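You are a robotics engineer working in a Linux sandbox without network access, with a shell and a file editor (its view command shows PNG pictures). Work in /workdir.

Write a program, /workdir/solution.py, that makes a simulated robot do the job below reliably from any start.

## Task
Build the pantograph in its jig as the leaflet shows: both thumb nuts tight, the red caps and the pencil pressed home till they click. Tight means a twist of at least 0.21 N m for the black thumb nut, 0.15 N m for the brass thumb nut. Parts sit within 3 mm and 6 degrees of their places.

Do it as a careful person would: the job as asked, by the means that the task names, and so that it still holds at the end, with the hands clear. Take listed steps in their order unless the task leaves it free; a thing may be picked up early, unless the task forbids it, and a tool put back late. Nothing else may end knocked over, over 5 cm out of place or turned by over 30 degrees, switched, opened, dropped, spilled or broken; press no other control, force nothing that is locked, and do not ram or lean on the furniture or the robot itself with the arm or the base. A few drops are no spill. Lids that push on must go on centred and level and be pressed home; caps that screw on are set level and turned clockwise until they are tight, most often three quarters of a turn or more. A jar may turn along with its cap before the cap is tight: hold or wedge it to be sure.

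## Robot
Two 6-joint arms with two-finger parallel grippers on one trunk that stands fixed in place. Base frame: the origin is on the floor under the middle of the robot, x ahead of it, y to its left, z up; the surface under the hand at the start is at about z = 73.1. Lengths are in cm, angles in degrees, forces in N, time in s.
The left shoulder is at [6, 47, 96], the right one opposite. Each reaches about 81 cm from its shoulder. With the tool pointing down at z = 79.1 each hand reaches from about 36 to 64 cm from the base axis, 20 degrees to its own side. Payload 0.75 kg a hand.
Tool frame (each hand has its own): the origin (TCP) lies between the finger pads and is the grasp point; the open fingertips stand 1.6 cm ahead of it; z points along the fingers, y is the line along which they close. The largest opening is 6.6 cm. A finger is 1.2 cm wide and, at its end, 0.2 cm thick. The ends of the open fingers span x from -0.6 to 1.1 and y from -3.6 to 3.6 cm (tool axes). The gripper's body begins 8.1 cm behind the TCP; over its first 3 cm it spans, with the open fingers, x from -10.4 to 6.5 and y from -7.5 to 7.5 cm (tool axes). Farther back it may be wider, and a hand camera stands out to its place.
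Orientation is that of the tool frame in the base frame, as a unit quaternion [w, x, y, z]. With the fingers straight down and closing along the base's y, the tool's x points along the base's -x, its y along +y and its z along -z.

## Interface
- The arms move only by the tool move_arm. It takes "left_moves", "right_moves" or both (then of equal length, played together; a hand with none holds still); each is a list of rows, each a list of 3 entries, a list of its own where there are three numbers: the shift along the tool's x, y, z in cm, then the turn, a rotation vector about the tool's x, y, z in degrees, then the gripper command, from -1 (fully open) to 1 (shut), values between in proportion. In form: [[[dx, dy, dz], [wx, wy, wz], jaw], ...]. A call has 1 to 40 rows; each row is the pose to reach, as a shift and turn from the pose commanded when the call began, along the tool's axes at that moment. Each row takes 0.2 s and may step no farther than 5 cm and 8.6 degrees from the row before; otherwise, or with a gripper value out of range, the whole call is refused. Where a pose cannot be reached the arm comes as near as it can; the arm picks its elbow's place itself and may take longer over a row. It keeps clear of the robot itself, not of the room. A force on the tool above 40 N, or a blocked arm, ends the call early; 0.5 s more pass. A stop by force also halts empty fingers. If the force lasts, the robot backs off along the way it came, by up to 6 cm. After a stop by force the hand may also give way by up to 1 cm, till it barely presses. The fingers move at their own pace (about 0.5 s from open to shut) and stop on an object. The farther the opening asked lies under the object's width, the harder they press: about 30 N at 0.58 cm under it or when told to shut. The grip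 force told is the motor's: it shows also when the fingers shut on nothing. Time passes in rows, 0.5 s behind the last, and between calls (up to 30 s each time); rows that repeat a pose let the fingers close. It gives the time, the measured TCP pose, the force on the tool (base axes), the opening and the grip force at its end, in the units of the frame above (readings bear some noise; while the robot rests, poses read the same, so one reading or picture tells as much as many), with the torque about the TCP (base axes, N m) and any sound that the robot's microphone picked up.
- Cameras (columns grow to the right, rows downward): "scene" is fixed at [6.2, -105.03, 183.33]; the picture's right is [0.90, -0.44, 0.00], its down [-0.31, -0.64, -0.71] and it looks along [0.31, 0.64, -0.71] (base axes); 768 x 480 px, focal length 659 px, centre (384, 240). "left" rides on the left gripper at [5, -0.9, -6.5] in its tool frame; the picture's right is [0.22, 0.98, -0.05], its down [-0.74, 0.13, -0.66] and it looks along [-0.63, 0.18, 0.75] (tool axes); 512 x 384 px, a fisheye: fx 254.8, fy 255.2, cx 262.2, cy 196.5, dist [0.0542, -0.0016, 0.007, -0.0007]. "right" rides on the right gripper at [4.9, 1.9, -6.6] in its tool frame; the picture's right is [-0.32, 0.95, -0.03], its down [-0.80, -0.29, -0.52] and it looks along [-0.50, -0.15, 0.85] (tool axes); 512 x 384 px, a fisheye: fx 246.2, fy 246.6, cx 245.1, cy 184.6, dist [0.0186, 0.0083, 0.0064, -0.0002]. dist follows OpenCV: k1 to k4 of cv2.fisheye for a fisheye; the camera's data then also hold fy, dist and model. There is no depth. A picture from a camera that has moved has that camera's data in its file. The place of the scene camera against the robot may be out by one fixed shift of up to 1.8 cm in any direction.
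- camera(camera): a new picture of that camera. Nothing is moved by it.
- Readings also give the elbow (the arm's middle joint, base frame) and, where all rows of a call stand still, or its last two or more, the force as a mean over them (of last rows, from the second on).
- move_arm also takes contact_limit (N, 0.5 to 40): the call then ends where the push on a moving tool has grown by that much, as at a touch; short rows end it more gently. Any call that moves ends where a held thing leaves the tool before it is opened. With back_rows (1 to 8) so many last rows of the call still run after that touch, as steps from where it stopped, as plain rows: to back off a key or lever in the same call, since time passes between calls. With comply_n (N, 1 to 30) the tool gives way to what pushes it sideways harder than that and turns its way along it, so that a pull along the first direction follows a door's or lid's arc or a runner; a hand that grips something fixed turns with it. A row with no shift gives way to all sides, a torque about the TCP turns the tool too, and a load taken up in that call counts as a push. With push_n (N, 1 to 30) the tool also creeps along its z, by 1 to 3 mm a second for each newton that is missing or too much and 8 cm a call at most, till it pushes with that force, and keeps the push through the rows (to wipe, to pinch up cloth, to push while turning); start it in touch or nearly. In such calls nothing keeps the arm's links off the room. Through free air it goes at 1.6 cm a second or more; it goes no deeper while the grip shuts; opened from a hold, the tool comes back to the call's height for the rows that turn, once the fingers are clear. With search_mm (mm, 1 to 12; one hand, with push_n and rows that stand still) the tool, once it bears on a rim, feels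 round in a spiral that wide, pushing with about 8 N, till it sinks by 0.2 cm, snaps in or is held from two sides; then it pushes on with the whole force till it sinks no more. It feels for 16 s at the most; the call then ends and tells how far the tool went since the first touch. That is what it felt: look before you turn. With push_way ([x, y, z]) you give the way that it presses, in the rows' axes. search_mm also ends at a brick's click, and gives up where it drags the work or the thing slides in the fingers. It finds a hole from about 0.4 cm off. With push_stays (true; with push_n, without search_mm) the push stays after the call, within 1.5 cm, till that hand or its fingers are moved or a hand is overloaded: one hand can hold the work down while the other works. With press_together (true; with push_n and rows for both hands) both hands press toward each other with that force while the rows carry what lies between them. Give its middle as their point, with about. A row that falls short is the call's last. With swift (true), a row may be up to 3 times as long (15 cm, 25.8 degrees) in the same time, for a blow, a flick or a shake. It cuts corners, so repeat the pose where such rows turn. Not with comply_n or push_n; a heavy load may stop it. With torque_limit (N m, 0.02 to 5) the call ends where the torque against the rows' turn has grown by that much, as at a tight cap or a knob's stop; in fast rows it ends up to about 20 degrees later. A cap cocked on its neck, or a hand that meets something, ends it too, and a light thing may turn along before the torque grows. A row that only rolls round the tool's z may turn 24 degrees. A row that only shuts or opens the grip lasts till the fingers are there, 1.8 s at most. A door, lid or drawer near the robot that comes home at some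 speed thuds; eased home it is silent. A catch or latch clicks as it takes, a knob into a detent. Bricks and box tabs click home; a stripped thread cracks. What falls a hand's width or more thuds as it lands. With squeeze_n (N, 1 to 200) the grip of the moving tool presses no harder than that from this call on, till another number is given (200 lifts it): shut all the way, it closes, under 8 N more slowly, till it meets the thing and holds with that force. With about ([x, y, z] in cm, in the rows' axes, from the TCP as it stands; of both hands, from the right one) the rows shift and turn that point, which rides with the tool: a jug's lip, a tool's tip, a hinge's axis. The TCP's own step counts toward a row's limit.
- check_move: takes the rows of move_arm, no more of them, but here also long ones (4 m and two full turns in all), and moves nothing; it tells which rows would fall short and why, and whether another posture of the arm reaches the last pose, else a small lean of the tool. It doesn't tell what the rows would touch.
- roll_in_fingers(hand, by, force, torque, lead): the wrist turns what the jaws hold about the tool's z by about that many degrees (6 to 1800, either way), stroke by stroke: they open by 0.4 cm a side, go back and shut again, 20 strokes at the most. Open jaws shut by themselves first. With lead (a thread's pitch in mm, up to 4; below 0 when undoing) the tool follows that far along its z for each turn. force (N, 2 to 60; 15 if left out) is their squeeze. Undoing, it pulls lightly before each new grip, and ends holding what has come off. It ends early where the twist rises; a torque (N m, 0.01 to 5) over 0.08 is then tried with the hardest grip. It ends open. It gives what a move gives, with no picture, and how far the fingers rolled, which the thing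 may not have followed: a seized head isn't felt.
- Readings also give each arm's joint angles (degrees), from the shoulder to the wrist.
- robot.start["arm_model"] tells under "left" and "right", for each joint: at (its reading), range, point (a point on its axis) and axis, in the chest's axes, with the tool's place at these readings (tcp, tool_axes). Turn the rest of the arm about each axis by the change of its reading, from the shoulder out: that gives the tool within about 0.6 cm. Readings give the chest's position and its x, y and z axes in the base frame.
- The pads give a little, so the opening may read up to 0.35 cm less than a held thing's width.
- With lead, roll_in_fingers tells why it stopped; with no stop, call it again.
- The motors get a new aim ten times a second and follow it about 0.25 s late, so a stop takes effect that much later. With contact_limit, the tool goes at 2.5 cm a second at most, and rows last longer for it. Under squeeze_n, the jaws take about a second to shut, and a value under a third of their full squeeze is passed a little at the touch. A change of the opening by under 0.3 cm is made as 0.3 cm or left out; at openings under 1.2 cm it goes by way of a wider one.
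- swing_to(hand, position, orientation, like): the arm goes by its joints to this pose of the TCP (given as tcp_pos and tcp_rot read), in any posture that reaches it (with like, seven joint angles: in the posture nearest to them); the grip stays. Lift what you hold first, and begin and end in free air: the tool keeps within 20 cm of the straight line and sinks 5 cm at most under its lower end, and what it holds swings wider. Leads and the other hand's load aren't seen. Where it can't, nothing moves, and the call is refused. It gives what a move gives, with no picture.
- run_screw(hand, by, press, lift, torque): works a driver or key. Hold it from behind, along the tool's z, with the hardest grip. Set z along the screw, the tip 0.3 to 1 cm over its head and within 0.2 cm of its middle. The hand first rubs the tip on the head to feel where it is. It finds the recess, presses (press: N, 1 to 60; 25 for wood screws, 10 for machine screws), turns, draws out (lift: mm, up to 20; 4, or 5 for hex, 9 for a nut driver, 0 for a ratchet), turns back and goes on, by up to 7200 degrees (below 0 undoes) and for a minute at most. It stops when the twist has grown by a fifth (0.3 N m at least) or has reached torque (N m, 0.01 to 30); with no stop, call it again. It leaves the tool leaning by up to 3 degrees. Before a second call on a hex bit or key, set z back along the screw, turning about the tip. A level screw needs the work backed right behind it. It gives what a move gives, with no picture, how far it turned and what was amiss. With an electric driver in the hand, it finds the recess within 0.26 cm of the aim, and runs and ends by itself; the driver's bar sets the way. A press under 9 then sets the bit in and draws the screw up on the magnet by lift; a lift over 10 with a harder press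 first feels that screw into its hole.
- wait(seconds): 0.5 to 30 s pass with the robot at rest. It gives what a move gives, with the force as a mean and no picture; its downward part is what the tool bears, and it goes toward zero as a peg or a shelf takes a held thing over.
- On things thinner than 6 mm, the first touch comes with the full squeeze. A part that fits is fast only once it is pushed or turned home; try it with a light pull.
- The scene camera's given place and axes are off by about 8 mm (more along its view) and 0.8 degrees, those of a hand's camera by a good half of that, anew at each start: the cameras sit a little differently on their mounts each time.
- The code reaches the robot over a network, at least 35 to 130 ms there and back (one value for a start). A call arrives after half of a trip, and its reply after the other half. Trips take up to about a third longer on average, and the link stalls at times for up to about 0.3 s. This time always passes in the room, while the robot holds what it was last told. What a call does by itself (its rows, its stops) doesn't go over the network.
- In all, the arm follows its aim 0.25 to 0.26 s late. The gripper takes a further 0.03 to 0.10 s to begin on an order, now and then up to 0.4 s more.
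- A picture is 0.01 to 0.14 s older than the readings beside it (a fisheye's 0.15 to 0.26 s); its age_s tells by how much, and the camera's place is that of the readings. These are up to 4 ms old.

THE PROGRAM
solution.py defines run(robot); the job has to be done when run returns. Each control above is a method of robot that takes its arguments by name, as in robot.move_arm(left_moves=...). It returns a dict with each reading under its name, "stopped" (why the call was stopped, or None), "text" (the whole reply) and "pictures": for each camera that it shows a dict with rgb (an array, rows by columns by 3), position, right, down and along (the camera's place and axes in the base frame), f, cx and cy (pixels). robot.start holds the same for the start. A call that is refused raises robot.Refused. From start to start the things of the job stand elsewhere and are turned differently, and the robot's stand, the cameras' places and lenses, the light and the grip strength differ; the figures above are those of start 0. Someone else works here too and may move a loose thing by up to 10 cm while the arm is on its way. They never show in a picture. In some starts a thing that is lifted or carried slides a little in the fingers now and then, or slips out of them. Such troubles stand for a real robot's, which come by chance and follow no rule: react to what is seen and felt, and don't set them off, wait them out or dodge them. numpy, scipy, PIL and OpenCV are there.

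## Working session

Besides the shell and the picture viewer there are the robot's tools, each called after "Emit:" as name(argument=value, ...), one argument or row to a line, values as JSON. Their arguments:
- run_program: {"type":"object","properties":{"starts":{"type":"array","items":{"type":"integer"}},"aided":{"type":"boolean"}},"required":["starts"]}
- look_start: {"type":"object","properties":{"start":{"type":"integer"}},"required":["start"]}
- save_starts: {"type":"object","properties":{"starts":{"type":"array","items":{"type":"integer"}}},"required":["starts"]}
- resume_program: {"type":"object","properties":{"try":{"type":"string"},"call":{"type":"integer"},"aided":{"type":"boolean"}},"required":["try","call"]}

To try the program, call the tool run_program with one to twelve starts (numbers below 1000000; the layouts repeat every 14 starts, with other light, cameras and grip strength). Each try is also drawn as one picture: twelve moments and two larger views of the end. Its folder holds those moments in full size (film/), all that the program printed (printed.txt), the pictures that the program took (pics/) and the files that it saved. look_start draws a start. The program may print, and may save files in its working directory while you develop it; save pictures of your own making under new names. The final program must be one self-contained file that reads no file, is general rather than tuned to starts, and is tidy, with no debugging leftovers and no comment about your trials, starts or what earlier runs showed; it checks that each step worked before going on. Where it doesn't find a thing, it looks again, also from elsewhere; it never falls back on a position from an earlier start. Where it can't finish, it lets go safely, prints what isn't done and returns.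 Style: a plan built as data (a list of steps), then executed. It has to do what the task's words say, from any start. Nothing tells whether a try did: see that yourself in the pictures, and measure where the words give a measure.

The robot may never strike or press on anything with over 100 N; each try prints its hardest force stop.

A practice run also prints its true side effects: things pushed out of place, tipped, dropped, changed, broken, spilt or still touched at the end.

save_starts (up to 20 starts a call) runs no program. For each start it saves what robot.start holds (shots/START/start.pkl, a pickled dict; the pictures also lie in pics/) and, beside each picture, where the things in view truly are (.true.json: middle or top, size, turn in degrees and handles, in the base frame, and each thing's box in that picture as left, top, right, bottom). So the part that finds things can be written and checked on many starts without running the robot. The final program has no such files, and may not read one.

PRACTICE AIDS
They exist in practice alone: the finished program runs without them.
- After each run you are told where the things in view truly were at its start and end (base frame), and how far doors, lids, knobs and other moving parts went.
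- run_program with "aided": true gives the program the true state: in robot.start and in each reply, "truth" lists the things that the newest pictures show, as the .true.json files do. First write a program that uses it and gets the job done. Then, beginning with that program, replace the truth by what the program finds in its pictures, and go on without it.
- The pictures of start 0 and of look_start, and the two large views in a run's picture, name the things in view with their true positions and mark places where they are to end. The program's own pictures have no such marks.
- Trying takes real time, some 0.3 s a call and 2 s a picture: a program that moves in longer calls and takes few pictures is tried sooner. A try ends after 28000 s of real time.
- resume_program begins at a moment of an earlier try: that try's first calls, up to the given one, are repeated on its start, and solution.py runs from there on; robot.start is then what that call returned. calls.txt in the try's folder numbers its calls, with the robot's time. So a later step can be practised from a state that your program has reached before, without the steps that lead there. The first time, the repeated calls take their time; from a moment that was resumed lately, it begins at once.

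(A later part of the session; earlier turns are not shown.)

```bash
cd /workdir && cat src/70_planner* src/80_handling* src/82_fitting*
```

```text
# ------------------------------------------------------------ choosing grasps

SLOT = 1.3                               # how much wider than a part the fingers open round it
HOP = 7.                                 # the cost of setting a part down and taking it anew
Hop = namedtuple("Hop", "arm grasp width to")
# A pose to let a part go in, with how far its top then leans away from the arm, and what speaks against it.
Goal = namedtuple("Goal", "T cant cost", defaults=(0, 0))


def canted(arm, goal):
    return nudge(goal.T, np.r_[0, 0, 0, arm.outward(goal.T)[:, 1] * np.radians(goal.cant)])


def strain(arm, q, tools):
    """What speaks against postures: a stretched arm moves jerkily, a straight wrist unsteadily."""
    lean = 180 - tilt(tools)
    terms = [(55 - q[..., 2]) / 16, (q[..., 1] - 64) / 5, (15 - q[..., 4]) / 15, (abs(q[..., 3]) - 45) / 25,
             lean / 45, abs(q[..., 5]) / 120, (abs(q[..., 5]) - 150) / 10, abs(tools[..., 2, 1]) * 5]
    cost = sum(np.maximum(term, 0)**2 for term in terms)
    return np.where(arm.reaches(q) & (lean < 75) & (q[..., 4] > -12), cost, np.inf)


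def spun(arm, solid, T):
    """The poses that the solid's symmetry makes the same as T; a round one's start square to the arm."""
    if solid.symmetry == ROUND:
        way = (T[:3, 3] - SHOULDER[arm.side]) * (1, 1, 0) if abs(T[2, 2]) > .85 else Z
        T = T @ turn(2, bearing(T[:3, :3].T @ way))
    return T @ solid.spins


class Planner(Cell):
    """Finds the grasps, and the halts on the table between them, that take a part to its place."""

    def hindrance(self, arm, q, tools, widths, things):
        """The cost of postures in which the fingers stand open round a part."""
        cost = strain(arm, q, tools)
        for width in np.unique(widths):
            some = (cost < 25) & (widths == width)
            if some.any():
                bodies = arm.bodies(q[some], width + SLOT)
                fingers = self.gaps(bodies[:2] + arm.bodies(q[some], width)[:2], things)
                palm = self.gaps(bodies[2:3], things + self.walls)
                cost[some] += np.where((fingers > .1) & (palm > .3), .25 / np.maximum(fingers, .1)
                                       + 1.2 / np.maximum(palm, .3), np.inf)
        return np.where(cost < 25, cost, np.inf)

    def grasp_costs(self, arm, part, T, things):
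        """For each grasp of the part at T, the cost and the tool pose of its best spin."""
        solid = part.solid
        tools = spun(arm, solid, T) @ solid.grasps[:, None]
        cost = self.hindrance(arm, arm.joints_for(tools), tools, solid.widths[:, None], things)
        return cost.min(1) + solid.costs / 2, tools[np.arange(len(cost)), cost.argmin(1)]

    def halts(self, part, stances=()):
        """Places on the free table before the jig, which both arms reach, to set the part down in."""
        solid, things, goals = part.solid, self.things(part) + self.walls, []
        spots = self.ground(np.array([(x, y) for y in (0, -5, 5, -10, 10) for x in (33, 30, 36)]))
        for stance in stances or solid.stances[part.name in POINTED:1 if tilt(part.T) < 20 else None]:
            for heading in solid.headings(stance, 30):
                gaps = self.gaps([(solid, pose(spots) @ heading)], things, floor=-np.inf)
                if gaps.max() > 1.5:
                    goals.append(Goal(pose(spots[gaps.argmax()]) @ heading))
        return goals

    def next_hop(self, part, goals):
        """The first hop of the best route to one of the goals."""
        things, halts = self.things(part), self.halts(part)
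        here, tools = zip(*(self.grasp_costs(arm, part, part.T, things) for arm in self.arms))
        costs = np.array([[self.grasp_costs(arm, part, canted(arm, goal), near)[0] for arm in self.arms]
                          for some, near in ((goals, things), (halts, [self.jig])) for goal in some])
        to_go = np.array([goal.cost for goal in goals] + [np.inf] * len(halts))
        for _ in range(3):
            onward = (costs + to_go[:, None, None]).min(0)
            to_go[len(goals):] = HOP + (costs[len(goals):] + onward).min((1, 2))
        total = np.array(here) + costs + to_go[:, None, None]
        total += self.random.uniform(0, 1.5 * part.setbacks, total.shape[1:])
        if not np.isfinite(total.min()):
            raise Failed(f"no grasp takes the {part.name} to its place")
        to, side, k = np.unravel_index(total.argmin(), total.shape)
        return Hop(self.arms[side], inv(part.T) @ tools[side][k], part.solid.widths[k],
                   halts[to - len(goals)] if to >= len(goals) else None)

    def placing(self, arm, goals):
        """Of the goals, in all the turns that are as good, the one best reached with the part as it is held."""
        poses = np.array([spun(arm, arm.held.solid, canted(arm, goal)) for goal in goals])
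        if arm.held.solid.symmetry == ROUND:
            poses = poses @ turn(2, 90 - bearing(arm.grip[1, :3]))
        for short in (0, .2, .4, .8, 1.5):
            tools = pose(-short * arm.outward(goals[0].T)[:, 0]) @ poses @ inv(arm.grip)
            q = arm.joints_for(tools)
            cost = np.minimum(self.hindrance(arm, q, tools, np.array(arm.width), self.things(arm.held)),
                              strain(arm, q, tools) + 25) + np.array([[goal.cost] for goal in goals])
            if np.isfinite(cost.min()):
                k, spin = np.unravel_index(cost.argmin(), cost.shape)
                return goals[k]._replace(T=goals[k].T @ inv(canted(arm, goals[k])) @ poses[k, spin])
        raise Failed(f"the {arm.held.name} cannot reach its place as it is held")


# ---------------------------------------------------------------- handling


class Handler(Planner):
    """Takes parts up, carries them and lets them go."""

    def hover(self, arm, T, grip, height):
        """Brings `grip` that high over T, with the shoulder already as it should be at T."""
        tool = T @ inv(grip)
        inward = unit(SHOULDER[arm.side] - tool[:3, 3])
        starts = arm.joints_for(pose(np.outer([0, .5, 1, 2, 4], inward)) @ tool)
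        starts = starts[np.isfinite(starts).all(1)]
        if not len(starts):
            raise Failed(f"the {arm.side} arm is too short")
        q = starts[0]
        if abs(q[4]) < 10:
            q = q + q[3] * np.array([0, 0, 0, -1, 0, 1])
        q[1] = min(q[1], HIGHEST[1] + arm.offsets[1])
        q = arm.near(q, raised(T, height), grip=grip, hinge=turn(2, q[0])[:3, 1])
        self.travel(arm, q, rest=2, first=True)

    def refind(self, part):
        """Looks for a part that is not where it was thought to be, ever more widely."""
        last = part.middle
        for misses, (reach, distance) in enumerate(((12, 22), (20, 28), (32, 34))):
            arm = min(self.arms, key=lambda arm: length(last - SHOULDER[arm.side]))
            self.park(self.other(arm))
            views = self.look(arm, self.ground(last[None]), distance, 4, floor=12, skip=[part])
            if self.search(views, part, last, reach, misses):
                return
        raise Failed(f"the {part.name} is nowhere to be seen")

    def grasp(self, part, hop):
        arm = hop.arm
        arm.opening = min(hop.width + SLOT, OPEN)
        self.hover(arm, part.T @ hop.grasp, np.eye(4), 2.5)
        part.slack = resting(.1, .12 / part.solid.radius, .03, .004)
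        if not self.confirm([self.picture(arm)], part, .45):
            part.astray = True
            raise Failed(f"the {part.name} is not where it was")
        tip = pose(FINGERTIP)
        target = part.T @ hop.grasp @ tip
        arm.creep(raised(target, .4), tip, pace=.6)
        arm.settle(target, tip, .09, .1, tries=4)
        arm.fingers(0)
        if not hop.width - .7 < arm.width < hop.width + .25 or arm.width < .1:
            arm.fingers(min(hop.width + SLOT, OPEN))
            part.astray = True
            raise Failed(f"the fingers missed the {part.name}")
        arm.held, arm.grip = part, inv(arm.tool) @ part.T
        arm.grip[1, 3] = 0
        part.T = arm.tool @ arm.grip
        print("   picked", arm.side, "w %.2f/%.2f" % (arm.width, hop.width), "m %.2f" % part.match, "lean %d" % (180 - tilt(hop.grasp)), apply(inv(arm.grip), FINGERTIP), apply(hop.grasp, FINGERTIP))  #D

    def take_hold(self, part, arms, later=()):
        """Grasps the part with whichever of the arms does that best, minding the poses it is to have later."""
        things = self.things(part)
        costs, tools = map(np.array, zip(*(self.grasp_costs(arm, part, part.T, things) for arm in arms)))
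        for T in later:
            costs += [self.grasp_costs(arm, part, T, things)[0] for arm in arms]
        if not np.isfinite(costs.min()):
            raise Failed(f"no hand gets at the {part.name}")
        side, k = np.unravel_index(costs.argmin(), costs.shape)
        self.grasp(part, Hop(arms[side], inv(part.T) @ tools[side, k], part.solid.widths[k], None))
        return arms[side]

    def in_hand(self, arm, views):
        """Finds how the held part sits in the fingers: about as it did, or else slid a good way."""
        part, tool, fits = arm.held, arm.tool, []
        lever = part.T[:3, 3] - apply(tool, FINGERTIP - .4 * Z)
        swing = min(1, 4 / part.solid.radius)
        for loose in (1, 4):
            shifts = [np.r_[shift, 0, 0, 0] for shift in (tool[:3, :3] * (.1 * loose, .05, .1 * loose)).T]
            spins = (tool[:3, :3] * (.03, .05 * loose, .03) * swing).T
            part.slack = np.array(shifts + [np.r_[np.cross(spin, lever), spin] for spin in spins]).T
            part.T = tool @ arm.grip
            if self.confirm(views, part, .5):
                fits.append((part.match - .015 * loose, part.T))
        if fits:
            part.match, part.T = max(fits, key=lambda found: found[0])
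            arm.grip = inv(tool) @ part.T
        return bool(fits)

    def let_go(self, arm):
        arm.held = None
        arm.fingers(min(arm.width + SLOT, OPEN))

    def set_down(self, arm, goals):
        part, (T, _, loosely) = arm.held, self.placing(arm, goals)
        self.hover(arm, T, arm.grip, 1.2)
        self.in_hand(arm, [self.picture(arm)])
        arm.settle(raised(T, .1), arm.grip, .3, .1, tries=3)
        self.let_go(arm)
        part.T, part.astray = pose(np.append(part.T[:2, 3], T[2, 3]), T[:3, :3]), bool(loosely)
        arm.withdraw()
        self.park(arm)

    def fetch(self, part, goals):
        """Returns the arm that holds the part in a grasp with which it reaches a goal."""
        return self.lift(part, self.last_hop(part, goals))

    def last_hop(self, part, goals):
        """Takes the part through the halts that it needs; returns the hop from there to a goal."""
        for _ in range(5):
            if part.astray:
                self.refind(part)
            if part.name == "pencil bar" and tilt(part.T) > 90:
                self.turn_over(part)
                continue
            hop = self.next_hop(part, goals)
            if hop.to is None:
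                return hop
            self.set_down(self.lift(part, hop), [hop.to])
        raise Failed(f"the {part.name} does not come to lie as it should")

    def turn_over(self, bar):
        """Holds an overturned bar out to the other hand, which takes it from the far side and lays it down."""
        giver = self.take_hold(bar, self.arms)
        taker = self.other(giver)
        self.park(taker)
        meeting = pose((36, 0, 100)) @ leaning(bearing(SHOULDER[taker.side] * Y), 90, 180)
        self.travel(giver, rolled_over(giver.joints_for(meeting)), rest=2)
        held_at = apply(inv(giver.grip), FINGERTIP)[0]
        spot = apply(bar.T, (held_at - np.copysign(3.5, held_at), 0, BAR * self.scale / 2))
        grasp = inv(bar.T) @ pose(spot, meeting[:3, :3]) @ turn(0, 180) @ pose(.7 * Z - FINGERTIP)
        taker.opening = OPEN
        self.travel(taker, rolled_over(taker.joints_for(bar.T @ grasp @ pose(-5 * Z))), rest=2)
        bar.slack = resting(.3, .02, .3, .02)
        before = bar.T  #D
        self.confirm([self.picture(taker)], bar, .4)
        print("   handed", bar.match, difference(bar.T, before), giver.q, taker.q)  #D
        taker.settle(bar.T @ grasp, np.eye(4), .15, .5)
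        grip = inv(taker.tool) @ bar.T
        taker.fingers(0)
        if abs(taker.width - giver.width) > .3:
            taker.fingers(OPEN)
            giver, taker = taker, giver
        else:
            self.let_go(giver)
            taker.held, taker.grip = bar, grip
        giver.follow(giver.shift(giver.q, -6 * giver.tool[:3, 2]))
        self.park(giver)
        self.set_down(taker, self.halts(bar, [pose(.8 * Z), pose(2.1 * Z) @ turn(0, 180)]))
        bar.astray = True

    def lift(self, part, hop):
        self.grasp(part, hop)
        hop.arm.creep(raised(part.T, 4.6 if part.name == "pencil" else 1.5), hop.arm.grip)
        return hop.arm

    def recover(self):
        """Puts down what the hands still hold; as it hangs in the fingers, if it can't be set down firmly."""
        for arm in self.arms:
            if arm.held:
                hung = turn(1, 180) @ arm.grip
                hung = raised(hung, max(1.9, -apply(hung, arm.held.solid.corners)[:, 2].min()))
                loosely = [goal._replace(cost=20) for goal in self.halts(arm.held, [hung])]
                self.set_down(arm, self.halts(arm.held) + loosely)

    def spare(self, name, T):
        """The part of that name, not yet built in, that is handiest for the place T."""
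        return min((part for part in self.parts if part.name == name and not part.built),
                   key=lambda part: length(part.middle - T[:3, 3]) + 20 * part.astray)




# ----------------------------------------------------------- putting in place

TIGHT = {"brass thumb nut": .15, "black thumb nut": .21}     # N m


class Fitter(Handler):
    """Puts parts into their sockets and onto their pins, and sees whether they sit."""

    def witness(self, arm, part, anew=True):
        """A view of the part from the hand that works on it, and if possible one from the other hand."""
        other, views = self.other(arm), [self.picture(arm)]
        if not anew:
            return views + [self.picture(other)]
        try:
            return self.look(other, apply(part.T, part.solid.inner), 11 + part.solid.radius, 1, views, skip=[part])
        except Failed:
            return views

    def st(self, arm, mouth, word):  #D
        d, axes = difference(arm.held.T, mouth), arm.outward(mouth)  #D
        print("   " + word, d[:3] @ axes, np.degrees(d[3:] @ axes).round(1), (arm.force @ axes).round())  #D
  #D
    def goals(self, step, place):
        """The ways to bring a part to its place.  Leaning towards the arm, it reaches a far place best."""
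        ways = {"anchor block": [(.3, 4.5, 0)], "tracer pin": [(0, 5, 0)], "pencil": [(2.1, 0, 0)],
                "pivot pin": [(0, 9, 0), (.1, -10, 1), (.4, -12.5, 3)],
                "red cap": [(.3, 0, 0)] + [(.55, -cant, 2 + cant / 3) for cant in (2.5, 5, 7.5, 10, 12.5, 15)]}
        return [Goal(raised(place, high * self.scale), cant, cost)
                for high, cant, cost in ways.get(step.part, [(step.proud + .15, 0, 0)])]

    def sweep(self, arm, mouth, cant):
        """Dips the held part's low edge into its socket and slides it to the wall; returns whether it sank."""
        axes, block = arm.outward(mouth), arm.held.name == "anchor block"
        aside = self.random.normal(0, .03)
        outs = (-.45, -.7, -.05) if block else (-.1, -.4, 0) if cant > 0 else (.15, .15, -.35)
        ups = (1. if arm.held.name in POINTED else .5, -.3, -.6)
        above, landed, swept = (pose(axes @ (out, aside, up)) @ mouth for out, up in zip(outs, ups))
        arm.settle(above, arm.grip, .1, .2)
        self.st(arm, mouth, "settled")  #D
        arm.creep(landed, arm.grip, pace=.2)
        self.st(arm, mouth, "landed")  #D
        arm.creep(swept, arm.grip, pace=.04)
        self.st(arm, mouth, "swept")  #D
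        arm.creep(raised(mouth, -.7), arm.grip, pace=.1)
        self.st(arm, mouth, "sunk")  #D
        return (arm.held.T - mouth)[2, 3] < (-.35 if block else -.2)

    def tug(self, arm):
        """Whether the held part resists a light pull to the side."""
        start = arm.held.T
        axes = arm.outward(start)
        arm.creep(pose(axes @ (0, 1, -.03)) @ start, arm.grip)
        moved = (arm.held.T - start)[:3, 3] @ axes[:, 1]
        print("   tug", (arm.held.T - start)[:3, 3] @ axes)  #D
        if moved < .3:
            arm.creep(start, arm.grip)
        return moved < .3

    def lower(self, arm, T):
        """Takes the held part down to T bit by bit, so as not to force it; returns whether it got there."""
        stalls = 0
        while stalls < 3:
            gap = (arm.held.T - T)[:3, 3]
            if length(gap[:2]) > .45 or gap[2] < .22:
                return length(gap[:2]) < .45
            arm.creep(raised(T, max(gap[2] - .7, -.1)), arm.grip, pace=.15)
            self.st(arm, T, "lower")  #D
            stalls += (arm.held.T - T)[2, 3] > gap[2] - .15
        return False

    def peck(self, arm, mouth):
        """Sets the held part on what it goes onto, a few times if need be; returns whether it went on.

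        Pressed down, a part slides away from the arm, so it is landed short.  A nut that has caught
        its thread has hardly sunk, but would take the linkage along if it were lifted again.
        """
        part = arm.held
        ends = np.outer([-1, 1], X) * max(0, part.solid.high[0] - 1.7)
        for spread in (0, .03, .05, .07):
            spot = pose(arm.outward(mouth) @ self.random.normal((-.1, 0, 0), (spread, spread, 0))) @ mouth
            arm.settle(raised(spot, .7 if part.name in TIGHT else .3), arm.grip, .08, .2, points=ends)
            self.st(arm, mouth, "settled")  #D
            for depth in (.15, .55):
                arm.creep(raised(spot, -depth), arm.grip, pace=.1)
                self.st(arm, mouth, "pecked")  #D
            sunk = (mouth - part.T)[2, 3]
            if (sunk > .04 or self.tug(arm)) if part.name in TIGHT else sunk > .23:
                return True
        return False

    def put(self, step, part, place):
        self.insert(self.fetch(part, self.goals(step, place)), step, place)

    def insert(self, arm, step, place):
        """Lowers the held part till it goes in, lets it go and looks at it."""
        part, seat = arm.held, place[2, 3]
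        clear = 1.7 if part.name in POINTED or part.solid.radius > 10 else 1.1
        for look in range(6):
            goal = self.placing(arm, self.goals(step, place))
            mouth = raised(canted(arm, goal), seat + step.entry * self.scale - goal.T[2, 3])
            self.hover(arm, canted(arm, goal), arm.grip, (mouth - goal.T)[2, 3] + clear)
            before = arm.grip
            seen = self.in_hand(arm, self.witness(arm, part, anew=look % 2 == 0))
            print("   grip", difference(arm.grip, before) * [1, 1, 1, 57, 57, 57], "m %.2f" % part.match, arm.q.round(1), goal.cant, "" if seen else "in_hand failed")  #D
            if not seen and look < 2 or length(difference(arm.grip, before)[3:]) > .07:
                continue
            if step.height == 0:
                done = self.sweep(arm, mouth, goal.cant)
            else:
                done = self.peck(arm, mouth) and (part.name in TIGHT or self.lower(arm, canted(arm, goal)))
            if done:
                self.let_go(arm)
                arm.withdraw()
                return self.inspect(part, raised(goal.T, seat + step.proud * self.scale - goal.T[2, 3]))
        raise Failed(f"the {part.name} does not go in")

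    def inspect(self, part, T, anew=False):
        """Looks for the part at about T: with the hands that are near, or else from new places."""
        part.T = raised(T, .1)
        part.slack = resting(.08, .1 / part.solid.radius, .3, .1 / max(part.solid.radius, 2))
        views = [self.picture(arm) for arm in self.arms if not anew and not self.parked(arm)]
        part.astray = len(views) < 2 or not self.confirm(views, part, .45)
        if part.astray:
            arm = min(self.arms, key=lambda arm: length(part.middle - SHOULDER[arm.side]))
            views = self.look(arm, apply(part.T, part.solid.inner), 11 + part.solid.radius,
                              1 if views else 3, views, skip=[part])
            part.astray = not self.confirm(views, part, .45)
        print("   seated", not part.astray, "%.2f" % part.match, part.seen, difference(part.T, T) * [1, 1, 1, 57, 57, 57])  #D

    def sits(self, part, T):
        """Whether the part was last seen at T, or lower."""
        if part.astray:
            return False
        marks = np.array([-X, X, Z]) * (part.solid.high if part.solid.symmetry < ROUND else 2 * Z)
        gaps = apply(part.T, marks) - apply(T @ part.solid.spins, marks)
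        return bool(((length(gaps[..., :2]) < .4) & (gaps[..., 2] < .2)).all(1).any())


# A step of the work: the part, the stations under its ends, and its height over the plate; how much
# higher it first meets what it goes into or onto; how much higher it rests till it is made fast; what
# makes it fast, and what puts it in place.
Step = namedtuple("Step", "part stations height entry proud fasten put", defaults=(0, None, Fitter.put))
```

```bash
cd /workdir && cat src/85_fasten* src/87_reach* src/90_plan*
```

```text
# --------------------------------------------------------------- making fast

THREAD = .1                              # how far a nut sinks in a turn


class Fastener(Fitter):
    """Presses parts home and tightens nuts."""

    def touch(self, cap, arms):
        """Brings the shut fingertips of one of the arms down on a cap, as its `grip`; returns arm and pose."""
        top, leans, choices = pose(apply(cap.T, cap.solid.high * Z)), np.arange(0, 68, 1.5), []
        tips = FINGERTIP + np.outer(leans > 0, .4 * X)
        for arm, short in itertools.product(arms, (0, .2, .4, .6)):
            spot = pose(-short * arm.outward(top)[:, 0]) @ top
            tools = spot @ leaning(bearing(top[:3, 3] - SHOULDER[arm.side]), leans, 0) @ pose(-tips)
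            q = arm.joints_for(tools)
            costs = self.hindrance(arm, q, tools, np.array(0.), self.things(cap)) + 40 * short**2
            costs += np.fmax(q[:, 1] - arm.offsets[1] - 66, 0)**2
            choices.append((costs.min(), arm, tools[costs.argmin()], spot))
        cost, arm, tool, spot = min(choices, key=lambda choice: choice[0])
        if not np.isfinite(cost):
            raise Failed(f"no fingertip gets at the {cap.name}")
        arm.opening, arm.grip = 0, inv(tool) @ spot
        self.hover(arm, spot, arm.grip, 1.5)
        self.land(arm, spot)
        print("   touch", arm.side, arm.q.round(1), (arm.tool @ arm.grip - top)[:3, 3] @ arm.outward(top))  #D
        return arm, spot

    def land(self, arm, T):
        arm.settle(raised(T, .3), arm.grip, .1, .2, tries=4)
        arm.creep(raised(T, -.1), arm.grip, pace=.1)

    def push(self, arm, T):
        """Bears down along T's axis ever harder, rocking a little so that nothing binds, till it clicks."""
        q, out, slant = arm.q, 0, -T[:3, 2] @ arm.outward(T)[:, 0]
        for force in (5, 10, 14, 18, 22, 26, 29, 32):
            going = arm.bear([q] * 6, force, slant * force + out + 5 * np.array([0, -1, -1, 1, 1, 0]))
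            drift = (arm.tool @ arm.grip - T)[:3, 3] @ arm.outward(T)
            print("   F%d" % force, "%.1f" % out, drift, (arm.force @ arm.outward(T)).round())  #D
            if not going or self.clicked() or arm.force[2] > 31 or length(drift) > .9:
                break
            out = np.clip(out - 15 * drift[0], -10, 10)
        arm.ease()

    def clicked(self):
        return any("snap" in arm.heard for arm in self.arms)

    def press_cap(self, cap, T):
        arm, top = self.touch(cap, self.arms)
        self.push(arm, top)
        arm.withdraw()
        return self.clicked()

    def press_pencil(self, pencil, T):
        """The pencil's bar would tip over its rest, so the left hand holds the linkage down meanwhile."""
        left, right = self.arms
        cap = max((part for part in self.parts if part.name == "red cap"), key=lambda part: part.T[1, 3])
        self.take_hold(pencil, [right])
        q = self.touch(cap, [left])[0].q
        for force in (5, 10, 14):
            left.bear([q] * 2, force)
        self.push(right, pencil.T)
        left.ease()
        left.withdraw()
        right.settle(pose((T - pencil.T)[:3, 3] * (1, 1, 0)) @ pencil.T, right.grip, .08, .3, tries=3)
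        self.let_go(right)
        right.withdraw()
        return self.clicked()

    def wrench(self, T):
        """The arm, and the nut's frame on its tool, that best suit turning a nut at T."""
        choices = []
        for arm, lean in itertools.product(self.arms, np.r_[0, 7.5:40:2.5]):
            axes = leaning(bearing(T[:3, 3] - SHOULDER[arm.side]), lean, 0)
            tool = pose(T[:3, 3] + .65 * Z) @ axes @ pose(-FINGERTIP)
            cost = strain(arm, arm.joints_for(tool), tool) + lean / 8 + 1.2 * (lean > 0)
            choices.append((cost, arm, inv(tool) @ T))
        return min(choices, key=lambda choice: choice[0])[1:]

    def tighten(self, arm, T, width):
        """Turns on by little steps while the fingers hold the nut well; yields the torques that it bears."""
        last = 0
        for q in arm.arc(arm.tool @ arm.grip, arm.grip, -3)[:25]:
            if not arm.bear([q] * 2, 10) or arm.width < width - .35 or (T - arm.tool @ arm.grip)[2, 3] > .5:
                return
            print("   twist %.2f w %.2f" % (arm.twist, arm.width))  #D
            yield (last + arm.twist) / 2
            last = arm.twist

    def screw(self, nut, T):
        """Runs a nut that sits on its stud down, stroke by stroke; returns whether it is tight with a margin."""
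        arm, grip = self.wrench(T)
        width, height, margin, tight = nut.solid.widths[0], nut.T[2, 3] - T[2, 3], 1.5, False
        self.park(self.other(arm))
        arm.opening, arm.grip = width + SLOT, grip
        while height > -.4 and not tight:
            place = raised(T, max(height, 0))
            if (arm.adrift or length((arm.tool @ grip - place)[:3, 3]) > 1
                    or abs(arm.q[1] - arm.joints_for(place @ inv(grip))[1]) > 2):
                self.hover(arm, place, grip, 2)
                arm.creep(raised(place, .5), grip)
            arm.follow(arm.arc(raised(place, .5), grip, 7.5))
            place = pose(place[:3, 3]) @ turn(2, bearing((arm.tool @ grip)[:3, 0]))
            arm.settle(place, grip, .12, .15, hinge=arm.hinge(arm.q, grip))
            arm.fingers(0)
            if abs(arm.width - width) > .4:
                nut.astray = True
                self.let_go(arm)
                raise Failed(f"the fingers missed the {nut.name}")
            stroke = arm.arc(raised(place, (arm.tool @ grip - place)[2, 3]), grip, -6)
            height -= THREAD * max(len(stroke), 8) / 60
            arm.trim[:] = 0
            if not arm.bear(stroke, 13, torque_limit=.1):
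                twists = [0]
                for twist in self.tighten(arm, T, width):
                    twists.append(twist - .03)
                    tight = twists[-1] > margin * TIGHT[nut.name]
                    if tight or len(twists) > 5 and max(twists) < .06:
                        break
                if max(twists) > TIGHT[nut.name]:
                    margin = max(margin - .2, 1.1)
            print("   stroke", len(stroke), difference(arm.tool @ grip, T)[:3], arm.q[[1, 2, 5]].round(1), "%.1f" % tilt(arm.tool @ grip), arm.force.round(), "%.2f" % arm.twist)  #D
            arm.ease()
            self.let_go(arm)
        arm.withdraw()
        return tight




# ------------------------------------------------- beyond the fingers' reach

# A pin slides freely in a bar's hole, so it has to rest on something all the way.  Tipped, it rides up
# the socket's rim on its foot.  Each stage: the bar's lean, how much less the pin leans, and how far
# its foot is short of the place and above the plate.
TIP_OVER = [(15, 14, 0, 0), (40, 15, 0, .3), (65, 15, 0, .55)]
CLIMB_IN = [(65, 15, 3, .55), (65, 15, 1.65, .55), (65, 15, .9, 1.4), (65, 15, .25, 1.45),
            (50, 0, -.15, .95), (35, 0, -.15, .8), (20, 0, -.1, .6), (0, 0, 0, .45),
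            (0, 0, -.7, .45), (0, 0, .6, .45), (0, 0, 0, .45)]
RESTOCK = Step("pencil", [], POINTED["pencil"], 4.12)


class Reacher(Fastener):
    """Works at an apex that the fingers do not reach, with other parts of the kit as tools."""

    def sight_pair(self, arm, thing, across, anew=True):
        """Fits both the held part and a thing next to it to the same views; returns whether both show."""
        views = self.witness(arm, min(thing, arm.held, key=lambda part: part.solid.radius), anew)
        thing.slack = resting(across, .003)
        return self.in_hand(arm, views) and self.confirm(views, thing, .45)

    def wield(self, arm, eye, T, stages):
        """Leads a pin, whose stem is in the hole at `eye` of the held bar, through the stages."""
        for lean, play, short, high in stages:
            foot = arm.grip @ eye @ turn(2, 30) @ pose(-2.3 * self.scale * turn(0, -play)[:3, 2])
            spot = pose(T[:3, 3]) @ turn(2, bearing((arm.tool @ foot)[:3, 0]))
            arm.creep(spot @ pose(np.array([0, -short, high]) * self.scale) @ turn(0, lean), foot, .15, Z)
            print("   wield", lean, (arm.tool @ foot - T)[:3, 3] @ spot[:3, :3], arm.q[1:].round(), tell(self, "pivot pin", T))  #D

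    def thread(self, arm, eye, pin, heading):
        """Lowers the hole at `eye` of the held bar over a standing pin."""
        def over(high):
            return pose(pin.T[:3, 3] + high * self.scale * Z, arm.outward(pin.T)) @ turn(2, heading)

        for look in range(4):
            self.hover(arm, over(3.7), arm.grip @ eye, 1.7)
            if self.sight_pair(arm, pin, .15):
                arm.settle(over(4.4), arm.grip @ eye, .06, .2)
                for high in 3.5, 2.6:
                    arm.creep(over(high), arm.grip @ eye, pace=.1)
                seen = self.sight_pair(arm, pin, .15, anew=False)
                print("   threaded", seen, (arm.held.T @ eye - pin.T)[:3, 3], tell(self, "pivot pin", pin.T))  #D
                if seen and length((arm.held.T @ eye - over(2.6))[:3, 3] / (.3, .3, .7)) < 1:
                    return
        pin.astray = True
        raise Failed(f"the {arm.held.name} does not go over the {pin.name}")

    def lead_in(self, step, pin, place):
        """Stands the pin on the plate, and leads it from there into its socket with a short bar."""
        left, right = self.arms
        bar, eye = self.spare("short bar", place), pose(np.array([PITCH / 2, 0, BAR / 2]) * self.scale)
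        stand = Goal(pose(-7 * right.outward(place)[:, 0]) @ place)
        if pin.astray or tilt(pin.T) > 10 or length((pin.T - stand.T)[:3, 3]) > 1.5:
            self.set_down(self.fetch(pin, [stand]), [stand])
        if bar.astray:
            self.refind(bar)
        over = pose(place[:3, 3] + 3 * Z, left.outward(place))
        self.take_hold(bar, [left], over @ np.array([turn(2, 30), turn(0, 30) @ turn(2, -30)]) @ inv(eye))
        home = Goal(bar.T)
        if left.grip[2, 0] < 0:
            left.grip = left.grip @ turn(2, 180)
        left.withdraw()
        self.thread(left, eye, pin, 26)
        self.park(right)
        self.wield(left, eye, pin.T, TIP_OVER)
        pin.T, pin.astray = place, True
        self.wield(left, eye, place, CLIMB_IN)
        left.creep(raised(bar.T @ eye, 3), left.grip @ eye, pace=.2)
        self.set_down(left, [home])
        self.inspect(pin, place, anew=True)

    def perch(self, cap, bar, eye):
        """Stands the cap over the hole at `eye` of a bar that lies on the table."""
        arm = self.fetch(cap, [Goal(bar.T @ eye)])
        eye = inv(bar.T) @ self.placing(arm, [Goal(bar.T @ eye)]).T
        self.hover(arm, bar.T @ eye, arm.grip, 1.2)
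        bar.astray = not self.sight_pair(arm, bar, .1)
        if bar.astray:
            raise Failed(f"the {bar.name} is not where it was")
        arm.settle(raised(bar.T @ eye, .08), arm.grip, .04, .08, tries=8)
        print("   perched", (cap.T - bar.T @ eye)[:3, 3])  #D
        self.let_go(arm)
        arm.withdraw()

    def put_with_cap(self, step, bar, place):
        """Puts the top bar on with a cap standing over its hole, so that the pin comes up into the cap."""
        hop, eye = self.last_hop(bar, self.goals(step, place)), pose(np.array([-PITCH, 0, BAR]) * self.scale)
        arm, cap = hop.arm, self.spare("red cap", bar.T @ eye)
        self.perch(cap, bar, eye)
        self.grasp(bar, hop)
        arm.stride, cap.T, seat = STRIDE / 8, None, eye
        try:
            self.hover(arm, place, arm.grip, step.entry + 2.5)
            cap.T = bar.T @ eye
            cap.astray = not self.sight_pair(arm, cap, .15)
            seat, cap.T = inv(bar.T) @ cap.T, None
            print("   rides", not cap.astray, "%.2f" % cap.match, (seat - eye)[:3, 3])  #D
            if cap.astray or length((seat - eye)[:2, 3]) > .15:
                raise Failed(f"the {cap.name} has not kept its place on the {bar.name}")
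            self.insert(arm, step, place)
        finally:
            self.recover()
            arm.stride, cap.T = STRIDE, bar.T @ seat
        self.inspect(cap, place @ eye, anew=True)

    def prod_cap(self, cap, T):
        """Presses the cap with the pencil for a rod, and puts the pencil back in its stand."""
        if self.clicked():
            return True
        pencil, goal = self.spare("pencil", T), Goal(raised(T, cap.solid.high[2] + .15), -3)
        arm = self.fetch(pencil, [goal])
        for _ in range(4):
            before, top = arm.grip, canted(arm, self.placing(arm, [goal]))
            self.hover(arm, top, arm.grip, 1.5)
            if self.sight_pair(arm, cap, .05) and length(difference(arm.grip, before)[3:]) < .07:
                top = pose(apply(cap.T, cap.solid.high * Z), top[:3, :3])
                self.land(arm, top)
                self.st(arm, pose(top[:3, 3], (turn(2, bearing(top[:3, 0])))[:3, :3]), "landed")  #D
                self.push(arm, top)
                arm.withdraw()
            print("   prod", arm.q.round(1), difference(arm.grip, before) * [1, 1, 1, 57, 57, 57], "%.2f %.2f" % (pencil.match, cap.match))  #D
            if self.clicked():
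                break
        for stand in self.things():
            if stand.name == "pencil stand":
                self.insert(arm, RESTOCK, raised(stand.T, RESTOCK.height * self.scale))
        return self.clicked()


# -------------------------------------------------------------------- the job

# The leaflet's steps.
PLAN = [
    Step("anchor block", ["anchor"], 0, .62),
    Step("tracer pin", ["tracer"], 0, .6),
    Step("pivot pin", ["apex"], 0, .845),
    Step("pivot pin", ["left"], 0, .845),
    Step("pivot pin", ["right"], 0, .845),
    Step("anchor bar", ["anchor", "apex"], DECK, 2.26),
    Step("short bar", ["tracer", "right"], DECK, 2.26),
    Step("short bar", ["tracer", "left"], DECK + BAR, 1.64),
    Step("pencil bar", ["apex", "pencil"], DECK + BAR, 1.64),
    Step("red cap", ["apex"], DECK + 2 * BAR, 1.03, .15, Fastener.press_cap),
    Step("red cap", ["left"], DECK + 2 * BAR, 1.03, .15, Fastener.press_cap),
    Step("red cap", ["right"], DECK + 2 * BAR, 1.03, .15, Fastener.press_cap),
    Step("brass thumb nut", ["tracer"], DECK + 2 * BAR, .86, .7, Fastener.screw),
    Step("black thumb nut", ["anchor"], DECK + BAR, 1., .84, Fastener.screw),
    Step("pencil", ["pencil"], .12, 3.98, .12, Fastener.press_pencil),
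]
# What is done differently where the apex lies too far off for the fingers, by the step's index.
FAR_APEX = {2: dict(put=Reacher.lead_in), 8: dict(put=Reacher.put_with_cap), 9: dict(fasten=Reacher.prod_cap)}


class Builder(Reacher):
    """Carries out the steps."""

    def plan(self):
        """The steps as they suit the place of the jig."""
        top = apply(self.jig.T, np.append(STATIONS["apex"], 3.5) * self.scale)
        spans = []
        for arm in self.arms:
            stretched = np.r_[bearing(top - SHOULDER[arm.side]), HIGHEST[1] + arm.offsets[1], 0, 0, 0, 0]
            spans.append(length(top - links(arm.side, stretched)[1][:3, 3]))
        print("   spans", np.array(spans) - FOREARM - HAND)  #D
        changes = FAR_APEX if min(spans) > FOREARM + HAND + 1.4 else {}
        return [step._replace(**changes.get(k, {})) for k, step in enumerate(PLAN)]

    def place_of(self, step):
        ends = np.array([STATIONS[name] for name in step.stations])
        heading = bearing(ends[1] - ends[0]) if len(ends) > 1 else 90
        return self.jig.T @ pose(np.append(ends.mean(0), step.height) * self.scale) @ turn(2, heading)

    def attempt(self, step, part):
        """One go at a step, from whatever state the part is in; returns whether the step is done."""
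        goal, proud = self.place_of(step), step.proud * self.scale
        begun = raised(goal, proud + .6 * (part.name in TIGHT))
        self.recover()
        if part.setbacks and length(part.middle - apply(goal, part.solid.middle)) < 5:
            self.inspect(part, goal if part.fast else raised(goal, proud), anew=True)
        if not part.fast and not self.sits(part, begun):
            step.put(self, step, part, goal)
        if step.fasten and not part.fast and self.sits(part, begun):
            part.fast = step.fasten(self, part, goal)
            self.inspect(part, goal)
        return self.sits(part, goal) and (part.fast or not step.fasten)

    def carry_out(self, step):
        """Tries a step till it is seen to be done."""
        part = self.spare(step.part, self.place_of(step))
        for arm in self.arms:
            arm.heard = ""
        for part.setbacks in range(6):
            try:
                part.built, trouble = self.attempt(step, part), f"the {part.name} does not sit as it should"
            except (Failed, self.robot.Refused) as failure:
                trouble = str(failure)
            if part.built:
                return
            print("   TROUBLE", step.stations, trouble)  #D
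        raise Failed(trouble)

    def retire(self):
        """Empties the hands and takes them clear of the work."""
        for arm in sorted(self.arms, key=lambda arm: not arm.held) * 2:
            try:
                self.recover()
                self.park(arm)
            except (Failed, self.robot.Refused) as trouble:
                print("Clearing the hands:", trouble)
                if arm.held:
                    self.let_go(arm)


def run(robot):
    builder, steps = Builder(robot), list(PLAN)
    try:
        builder.calibrate()
        builder.survey()
        steps = builder.plan()
        while steps:
            print(checkpoint(builder), steps[0].part, steps[0].stations)  #D
            builder.carry_out(steps[0])
            steps.pop(0)
        print(checkpoint(builder), "end")  #D
        print("The pantograph is built.")
    except (Failed, robot.Refused) as trouble:
        print("Stopped:", trouble)
        print("Not done:", ", ".join(f"{step.part} at {'-'.join(step.stations)}" for step in steps))
    builder.retire()
```

```bash
cd /workdir && cat dev/harness.py dev/x9.py dev/x15.py dev/sum.py dev/truth.py dev/calls.py; cat tmp/e.py | head -5; ls dev; df -h . | tail -1
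```

```text
# ---- development harness (not part of the final program)
import pickle, time, sys, traceback, os
np.set_printoptions(precision=2,suppress=True,linewidth=200)
class Tap:
    """Logs every call and reply."""
    def __init__(s,robot): s._r=robot; s.Refused=robot.Refused; s.start=robot.start; s.log=[('start',{},dict(robot.start))]; s.truth={}
    def __getstate__(s): return {}
    def __setstate__(s,d): pass
    def __getattr__(s,name):
        if name.startswith('_'): raise AttributeError(name)
        def call(**k):
            try: r=getattr(s._r,name)(**k)
            except s.Refused as e: s.log.append((name,k,str(e))); print('   REFUSED',name,e); raise
            s.log.append((name,k,dict(r)))
            if r.get('truth') is not None: s.truth=r['truth']
            if name!='camera':
                extra=[l for l in r['text'].split('\n') if not l.startswith(('left_','right_','clock','chest','stops so far','stopped in')) and 'joints allow' not in l]
                if extra or r['stopped']: print('   [%d] %s:'%(len(s.log)-1,name),r['stopped'],extra)
            return r
        return call
job=run
def run(robot):
    import types; sys.modules.setdefault(__name__,types.ModuleType(__name__)).__dict__.update(globals())
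    tap=Tap(robot); t=time.process_time()
    try: main(tap)
    except Exception as e: builtins.print('CRASH',repr(e),[(f.name,f.lineno) for f in traceback.extract_tb(e.__traceback__)][2:])
    finally:
        print('cpu',round(time.process_time()-t),'calls',len(tap.log)-1)
        if getattr(robot,'replay',False) is not True: pickle.dump(tap.log,open('log.pkl','wb')); pickle.dump(SNAPS,open('snaps.pkl','wb'))
def checkpoint(c,name=None):
    n=len(c.robot.log)-1+getattr(c,'call0',0)
    pickle.dump((n,c),open(name or 'cell_%04d.pkl'%n,'wb')); return n
class Unp(pickle.Unpickler):
    def find_class(s,m,n): return globals()[n] if n in globals() and not m.startswith(('numpy','scipy','builtins')) else super().find_class(m,n)
def restore(robot,path):
    n,c=Unp(open('/workdir/runs/'+path,'rb')).load(); c.call0=n; c.robot=robot
    for a in c.arms: a.robot=robot; a.__dict__.setdefault('stride',4.8)
    for p in c.parts: p.__dict__.setdefault('fast',False)
    return c
SNAPS=[]
def snap(c,views,thing,tag=''):
    """Keeps small crops of the views with their camera data."""
    n=len(c.robot.log)-1+getattr(c,'call0',0)
    SNAPS.append(dict(n=n,tag=tag,name=thing.name,T=thing.T,match=thing.match,scale=c.scale,jig=c.jig.T,views=[(np.uint8(np.clip(v.image+.5,0,255)),v.free,v.T,v.focal,v.centre,v.bend,v.white) for v in views]))
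_confirm=Cell.confirm
def confirm(c,views,thing,*a,**k):
    ok=_confirm(c,views,thing,*a,**k)
    if thing in c.parts: snap(c,views,thing,sys._getframe(1).f_code.co_name+('' if ok else ' NO'))
    return ok
Cell.confirm=confirm
_balance=View.balance
def balance(v,white): v.white=white; _balance(v,white)
View.balance=balance
import builtins
_out=open('trace.txt','w',buffering=1)
def print(*a,**k):
    s=' '.join(map(str,a)); builtins.print('  '*s.startswith(' ')+' '.join(s.split()).replace('[ ','[').replace(' ]',']'),file=_out)
    if 'TROUBLE' in s or s.startswith(('Stopped','The pant','Clearing')): builtins.print(s)

def tell(c,name,G):
    """True offset and tilt of a part near G, in aided runs."""
    if not globals().get('TELL') or not c.robot.start.get('truth') and not c.robot.truth: return ''
    for cam in ('scene','left','right'):
        c.robot.camera(camera=cam)
        for t in c.robot.truth:
            if t['name']==name and length(np.array(t['centre'])-G[:3,3])<10:
                return 'TRUE %s %d'%(np.array(t['centre'])-G[:3,3],t['tilt'])
main=job
def pick_up(robot):
    """The checkpoint, among those listed, that fits the state this run starts from."""
    def miss(p): return sum(np.abs(a.reading-read_joints(a.side,robot.start)).max() for a in restore(robot,p).arms)
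    c=restore(robot,min(FROM,key=miss) if len(FROM)>1 else FROM[0]); S=make_parts(c.scale)
    for p in c.parts: p.solid=S[p.name]
    return c
def main(robot):
    if 'left_tcp_pos' not in robot.start: robot.start=robot.wait(seconds=.5)
    c=pick_up(robot)
    for st in c.plan()[sum(p.built for p in c.parts):][:COUNT]:
        print(checkpoint(c),st.part,st.stations)
        c.carry_out(st)
    print(checkpoint(c))
import sys,glob,re
for d in sorted(glob.glob('/workdir/runs/%s*'%sys.argv[1]),key=lambda d:int(d.split('start')[1])):
    t=open(d+'/trace.txt').read(); out=[]
    for k,b in enumerate(re.split(r'\n(?=\d+ )',t)):
        m=re.match(r'(\d+) (\w+) ?(\w*)',b)
        if not m: continue
        F=re.findall(r'  F(\d+) ',b); s='%s:%s%s'%(m[1],m[2][:2],m[3][:1])
        for w,l,n in (('picked','g',1),('  grip','L',1),('settled','p',1),('TROUBLE','T!',0),('seated False','S!',0),('in_hand failed','H!',0),('passed its limit','F!',0),('  stroke','s',0),('thud','thud',0),('pop','pop',0),('left the tool','slip',0)):
            if b.count(w)>n: s+=' %s%d'%(l,b.count(w))
        out.append(s+(' F'+F[-1] if F else ''))
    print(d[14:],'(%d)'%(int(d.split('start')[1])%14),'|'.join(out))
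import pickle,sys,glob,numpy as np
L=pickle.load(open(glob.glob('/workdir/runs/'+sys.argv[1])[0]+'/log.pkl','rb')); last={}
for i in range(int(sys.argv[2]),min(len(L),int(sys.argv[3]))):
    n,k,r=L[i]
    if n=='camera':
        for name in sys.argv[4:]:
            s=[(np.round(t['centre'],1).tolist(),t['tilt']) for t in r.get('truth') or [] if name in t['name']]
            if s and (name not in last or len(s)!=len(last[name]) or any(np.abs(np.subtract(a[0],b[0])).max()>.25 or abs(a[1]-b[1])>4 for a,b in zip(s,last[name]))): print(i,name,*s); last[name]=s
import pickle,numpy as np,sys,glob
r,side,a,b=sys.argv[1:5]
log=pickle.load(open(glob.glob(f'/workdir/runs/{r}*')[0]+'/log.pkl','rb'))
for i in range(int(a),int(b)):
    n,k,rep=log[i]
    if isinstance(rep,dict) and side+'_tcp_pos' in rep and n!='camera': print(i,len(k.get(side+'_moves',[])),*rep[side+'_tcp_pos'],'w',rep[side+'_grip_width'],'F',*np.round(rep[side+'_force']).astype(int),'q',*np.delete(rep[side+'_joint angles'],2))
    else: print(i,n)
import sys; sys.path.insert(0,'dev')
from ed import *
sub('src/20_solids.py','''        self.grasps, self.widths''','''        fits &= PALM.distance(apply(inv(grasps), self.cloud)).min(1) > 2
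        self.grasps, self.widths''')
sub('dev/x24.py','len(CROPS)<24','len(CROPS)<24 and a.held and a.held.name=="pencil bar"')
calls.py
caps.py
col1.py
core.py
crops.py
data.py
dims.json
ed.py
fing1.py
fit1.pkl
fit1.py
fit2.pkl
fit2.py
fit3.pkl
fit3.py
fit3b.py
from.sh
harness.py
jigpos.py
kin1.pkl
kin1.py
kin2.pkl
kin2.py
kin3.py
kp.py
lag.py
last.sh
logs.py
mk.sh
models.py
mont.py
nuts.py
over.py
palm1.py
palm2.py
pecks.py
plot.py
press.py
rack1.py
shape.py
show.py
sn.py
sum.py
t1.py
t10.py
t2.py
t3.py
t30.py
t31.py
t32.py
t33.py
t34.py
t4.py
t5.py
t6.py
t7.py
t8.py
t9.py
tr.sh
truth.py
util.py
vis.py
x10.py
x11.py
x12.py
x13.py
x14.py
x15.py
x16.py
x17.py
x18.py
x2.py
x20.py
x21.py
x22.py
x23.py
x24.py
x25.py
x26.py
x3.py
x4.py
x5.py
x6.py
x7.py
x8.py
x9.py
xlib.py
ylib.py
/dev/vda        252G   15G   67G  18% /
```

```bash
cd /workdir; awk '/^[0-9]+ pencil \[/,0' runs/056_start33/trace.txt | cut -c1-170 | head -70; grep -h spans runs/056*/trace.txt
```

```text
1108 pencil ['pencil']
  picked right w 1.16/1.28 m 0.67 lean 89 [-0.36 -0.01 4.71] [-0.34 -0.01 4.77]
  picked right w 1.16/1.28 m 0.67 lean 65 [-0.39 0.03 4.58] [-0.31 -0.01 4.62]
  grip [-0.11 -0.02 0.15 0. -0.99 -0.19] m 0.51 [13.8 58.4 59.9 58.1 98.2 -118.6] 0
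  settled [-0.13 -0.03 0.32] [2.1 5.4 0.1] [2. -1. 0.]
  pecked [-0.02 -0.05 0.11] [2. 4.5 0.1] [8. -5. 3.]
  pecked [-0.11 0.09 -0.2] [2.1 4.2 0.1] [4. -3. 6.]
  settled [-0.13 -0.04 0.14] [1.8 5.6 -0.2] [6. -2. -1.]
  pecked [-0.28 0.03 -0.18] [2.3 5.2 -0.4] [9. -5. 4.]
  pecked [-0.28 0.09 -0.27] [2.4 4.9 -0.3] [2. -3. 7.]
  lower [-0.41 0.24 1.01] [2. 4.6 -0.2] [3. -3. 6.]
  grip [0.06 0.06 -0.32 -0.23 3.51 0.96] m 0.52 [13.6 57.8 59.9 57.5 97.9 -118.3] 0
  settled [-0.03 0. 0.42] [0.7 2. 0.2] [5. -1. 0.]
  pecked [-0.09 -0.03 0.01] [0.6 1.5 -0.] [2. -1. 3.]
  pecked [-0.2 0.09 -0.28] [0.7 1. 0.1] [4. -5. 6.]
  lower [-0.28 0.27 1.14] [0.6 0.4 0.1] [1. -4. 6.]
  lower [-0.33 0.28 0.84] [0.5 0.2 -0.1] [2. -3. 8.]
  lower [-0.41 0.25 0.4] [-0.2 -0.5 0.3] [-3. 0. 6.]
  grip [-0.14 -0.05 0.12 0.07 -2. -0.24] m 0.54 [13.2 59.3 59.4 60.3 99. -119.8] 0
  settled [-0.05 0.03 0.24] [2.4 5.6 -0.1] [6. -2. -0.]
  pecked [0.04 -0.04 0.1] [2.1 4.9 0.1] [-3. 1. 2.]
  pecked [0.09 -0.03 -0.24] [1.9 4.2 -0.] [4. -2. 1.]
  lower [0.22 0.02 1.12] [1.4 2.9 0.1] [5. -2. 1.]
  lower [0.05 0.06 0.46] [0.9 2.5 0.1] [6. -2. -1.]
  lower [0.13 0.01 0.16] [0.5 1.3 0.3] [5. -2. 0.]
  seated False 0.10 194 [0. 0. 0.1 0. 0. 0.]
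  TROUBLE ['pencil'] the pencil does not sit as it should
  seated False 0.07 293 [0. 0. 0.1 0. 0. 0.]
  TROUBLE ['pencil'] the pencil is nowhere to be seen
  seated False 0.08 251 [0. 0. 0.1 0. 0. 0.]
  TROUBLE ['pencil'] the pencil is nowhere to be seen
  seated False 0.10 249 [0. 0. 0.1 0. 0. 0.]
  TROUBLE ['pencil'] the pencil is nowhere to be seen
  seated False 0.09 256 [0. 0. 0.1 0. 0. 0.]
  picked right w 1.16/1.28 m 0.51 lean 60 [-0.33 0.02 4.68] [-0.29 -0. 4.6]
  grip [-0.77 -0.01 0.55 -1.24 -16.14 -0.49] m 0.52 [14.4 55.2 62.4 54.8 95.2 -118.7] 0
  grip [-0.13 -0.03 -0.35 0.07 1.71 -0.39] m 0.63 [17.8 42.1 78.4 46.2 74.2 -108.4] 0
  settled [-0.05 0.02 0.32] [1.1 3.1 0.3] [4. -1. 1.]
  pecked [-0.22 -0.01 -0.26] [0.8 2.8 -0.2] [4. -1. 0.]
  pecked [-0.11 -0. -0.47] [0.5 1.8 0.1] [3. -2. 2.]
  lower [-0.16 0.02 0.56] [0. 0.5 -0.1] [5. -1. 1.]
  lower [-0.01 -0.01 -0.12] [-0.5 -1.5 -0.2] [3. -2. 1.]
  seated False 0.11 233 [0. 0. 0.1 0. 0. 0.]
  TROUBLE ['pencil'] the pencil does not sit as it should
  seated False 0.09 207 [0. 0. 0.1 0. 0. 0.]
  picked right w 0.64/0.71 m 0.65 lean 65 [-0.76 -0.03 6.43] [-0.79 -0. 6.44]
  grip [-0.06 0. 0.05 0.04 0.98 -0.33] m 0.63 [13.9 55. 61.9 58.6 98.2 -118.5] 0
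  settled [-0.15 0.06 0.32] [0.9 2.5 0.3] [7. -3. 0.]
  pecked [0. 0.02 -0.01] [0.7 1.6 0.2] [2. -1. 0.]
  pecked [-0.07 0.06 -0.5] [0.5 1.1 0.1] [5. -1. 0.]
  lower [0.14 -0.01 0.8] [-0.1 -0.4 0.1] [3. -1. 1.]
  lower [0.02 0.07 0.06] [-0.4 -1.1 -0.2] [6. -2. 0.]
  seated False 0.10 237 [0. 0. 0.1 0. 0. 0.]
  TROUBLE ['pencil'] the pencil does not sit as it should
Stopped: the pencil does not sit as it should
Not done: pencil at pencil
cpu 122 calls 1356
  spans [2.85 3.35]
  spans [3.03 2.43]
  spans [2.91 3.31]
  spans [2.83 3.26]
  spans [2.93 2.39]
  spans [2.95 2.38]
```

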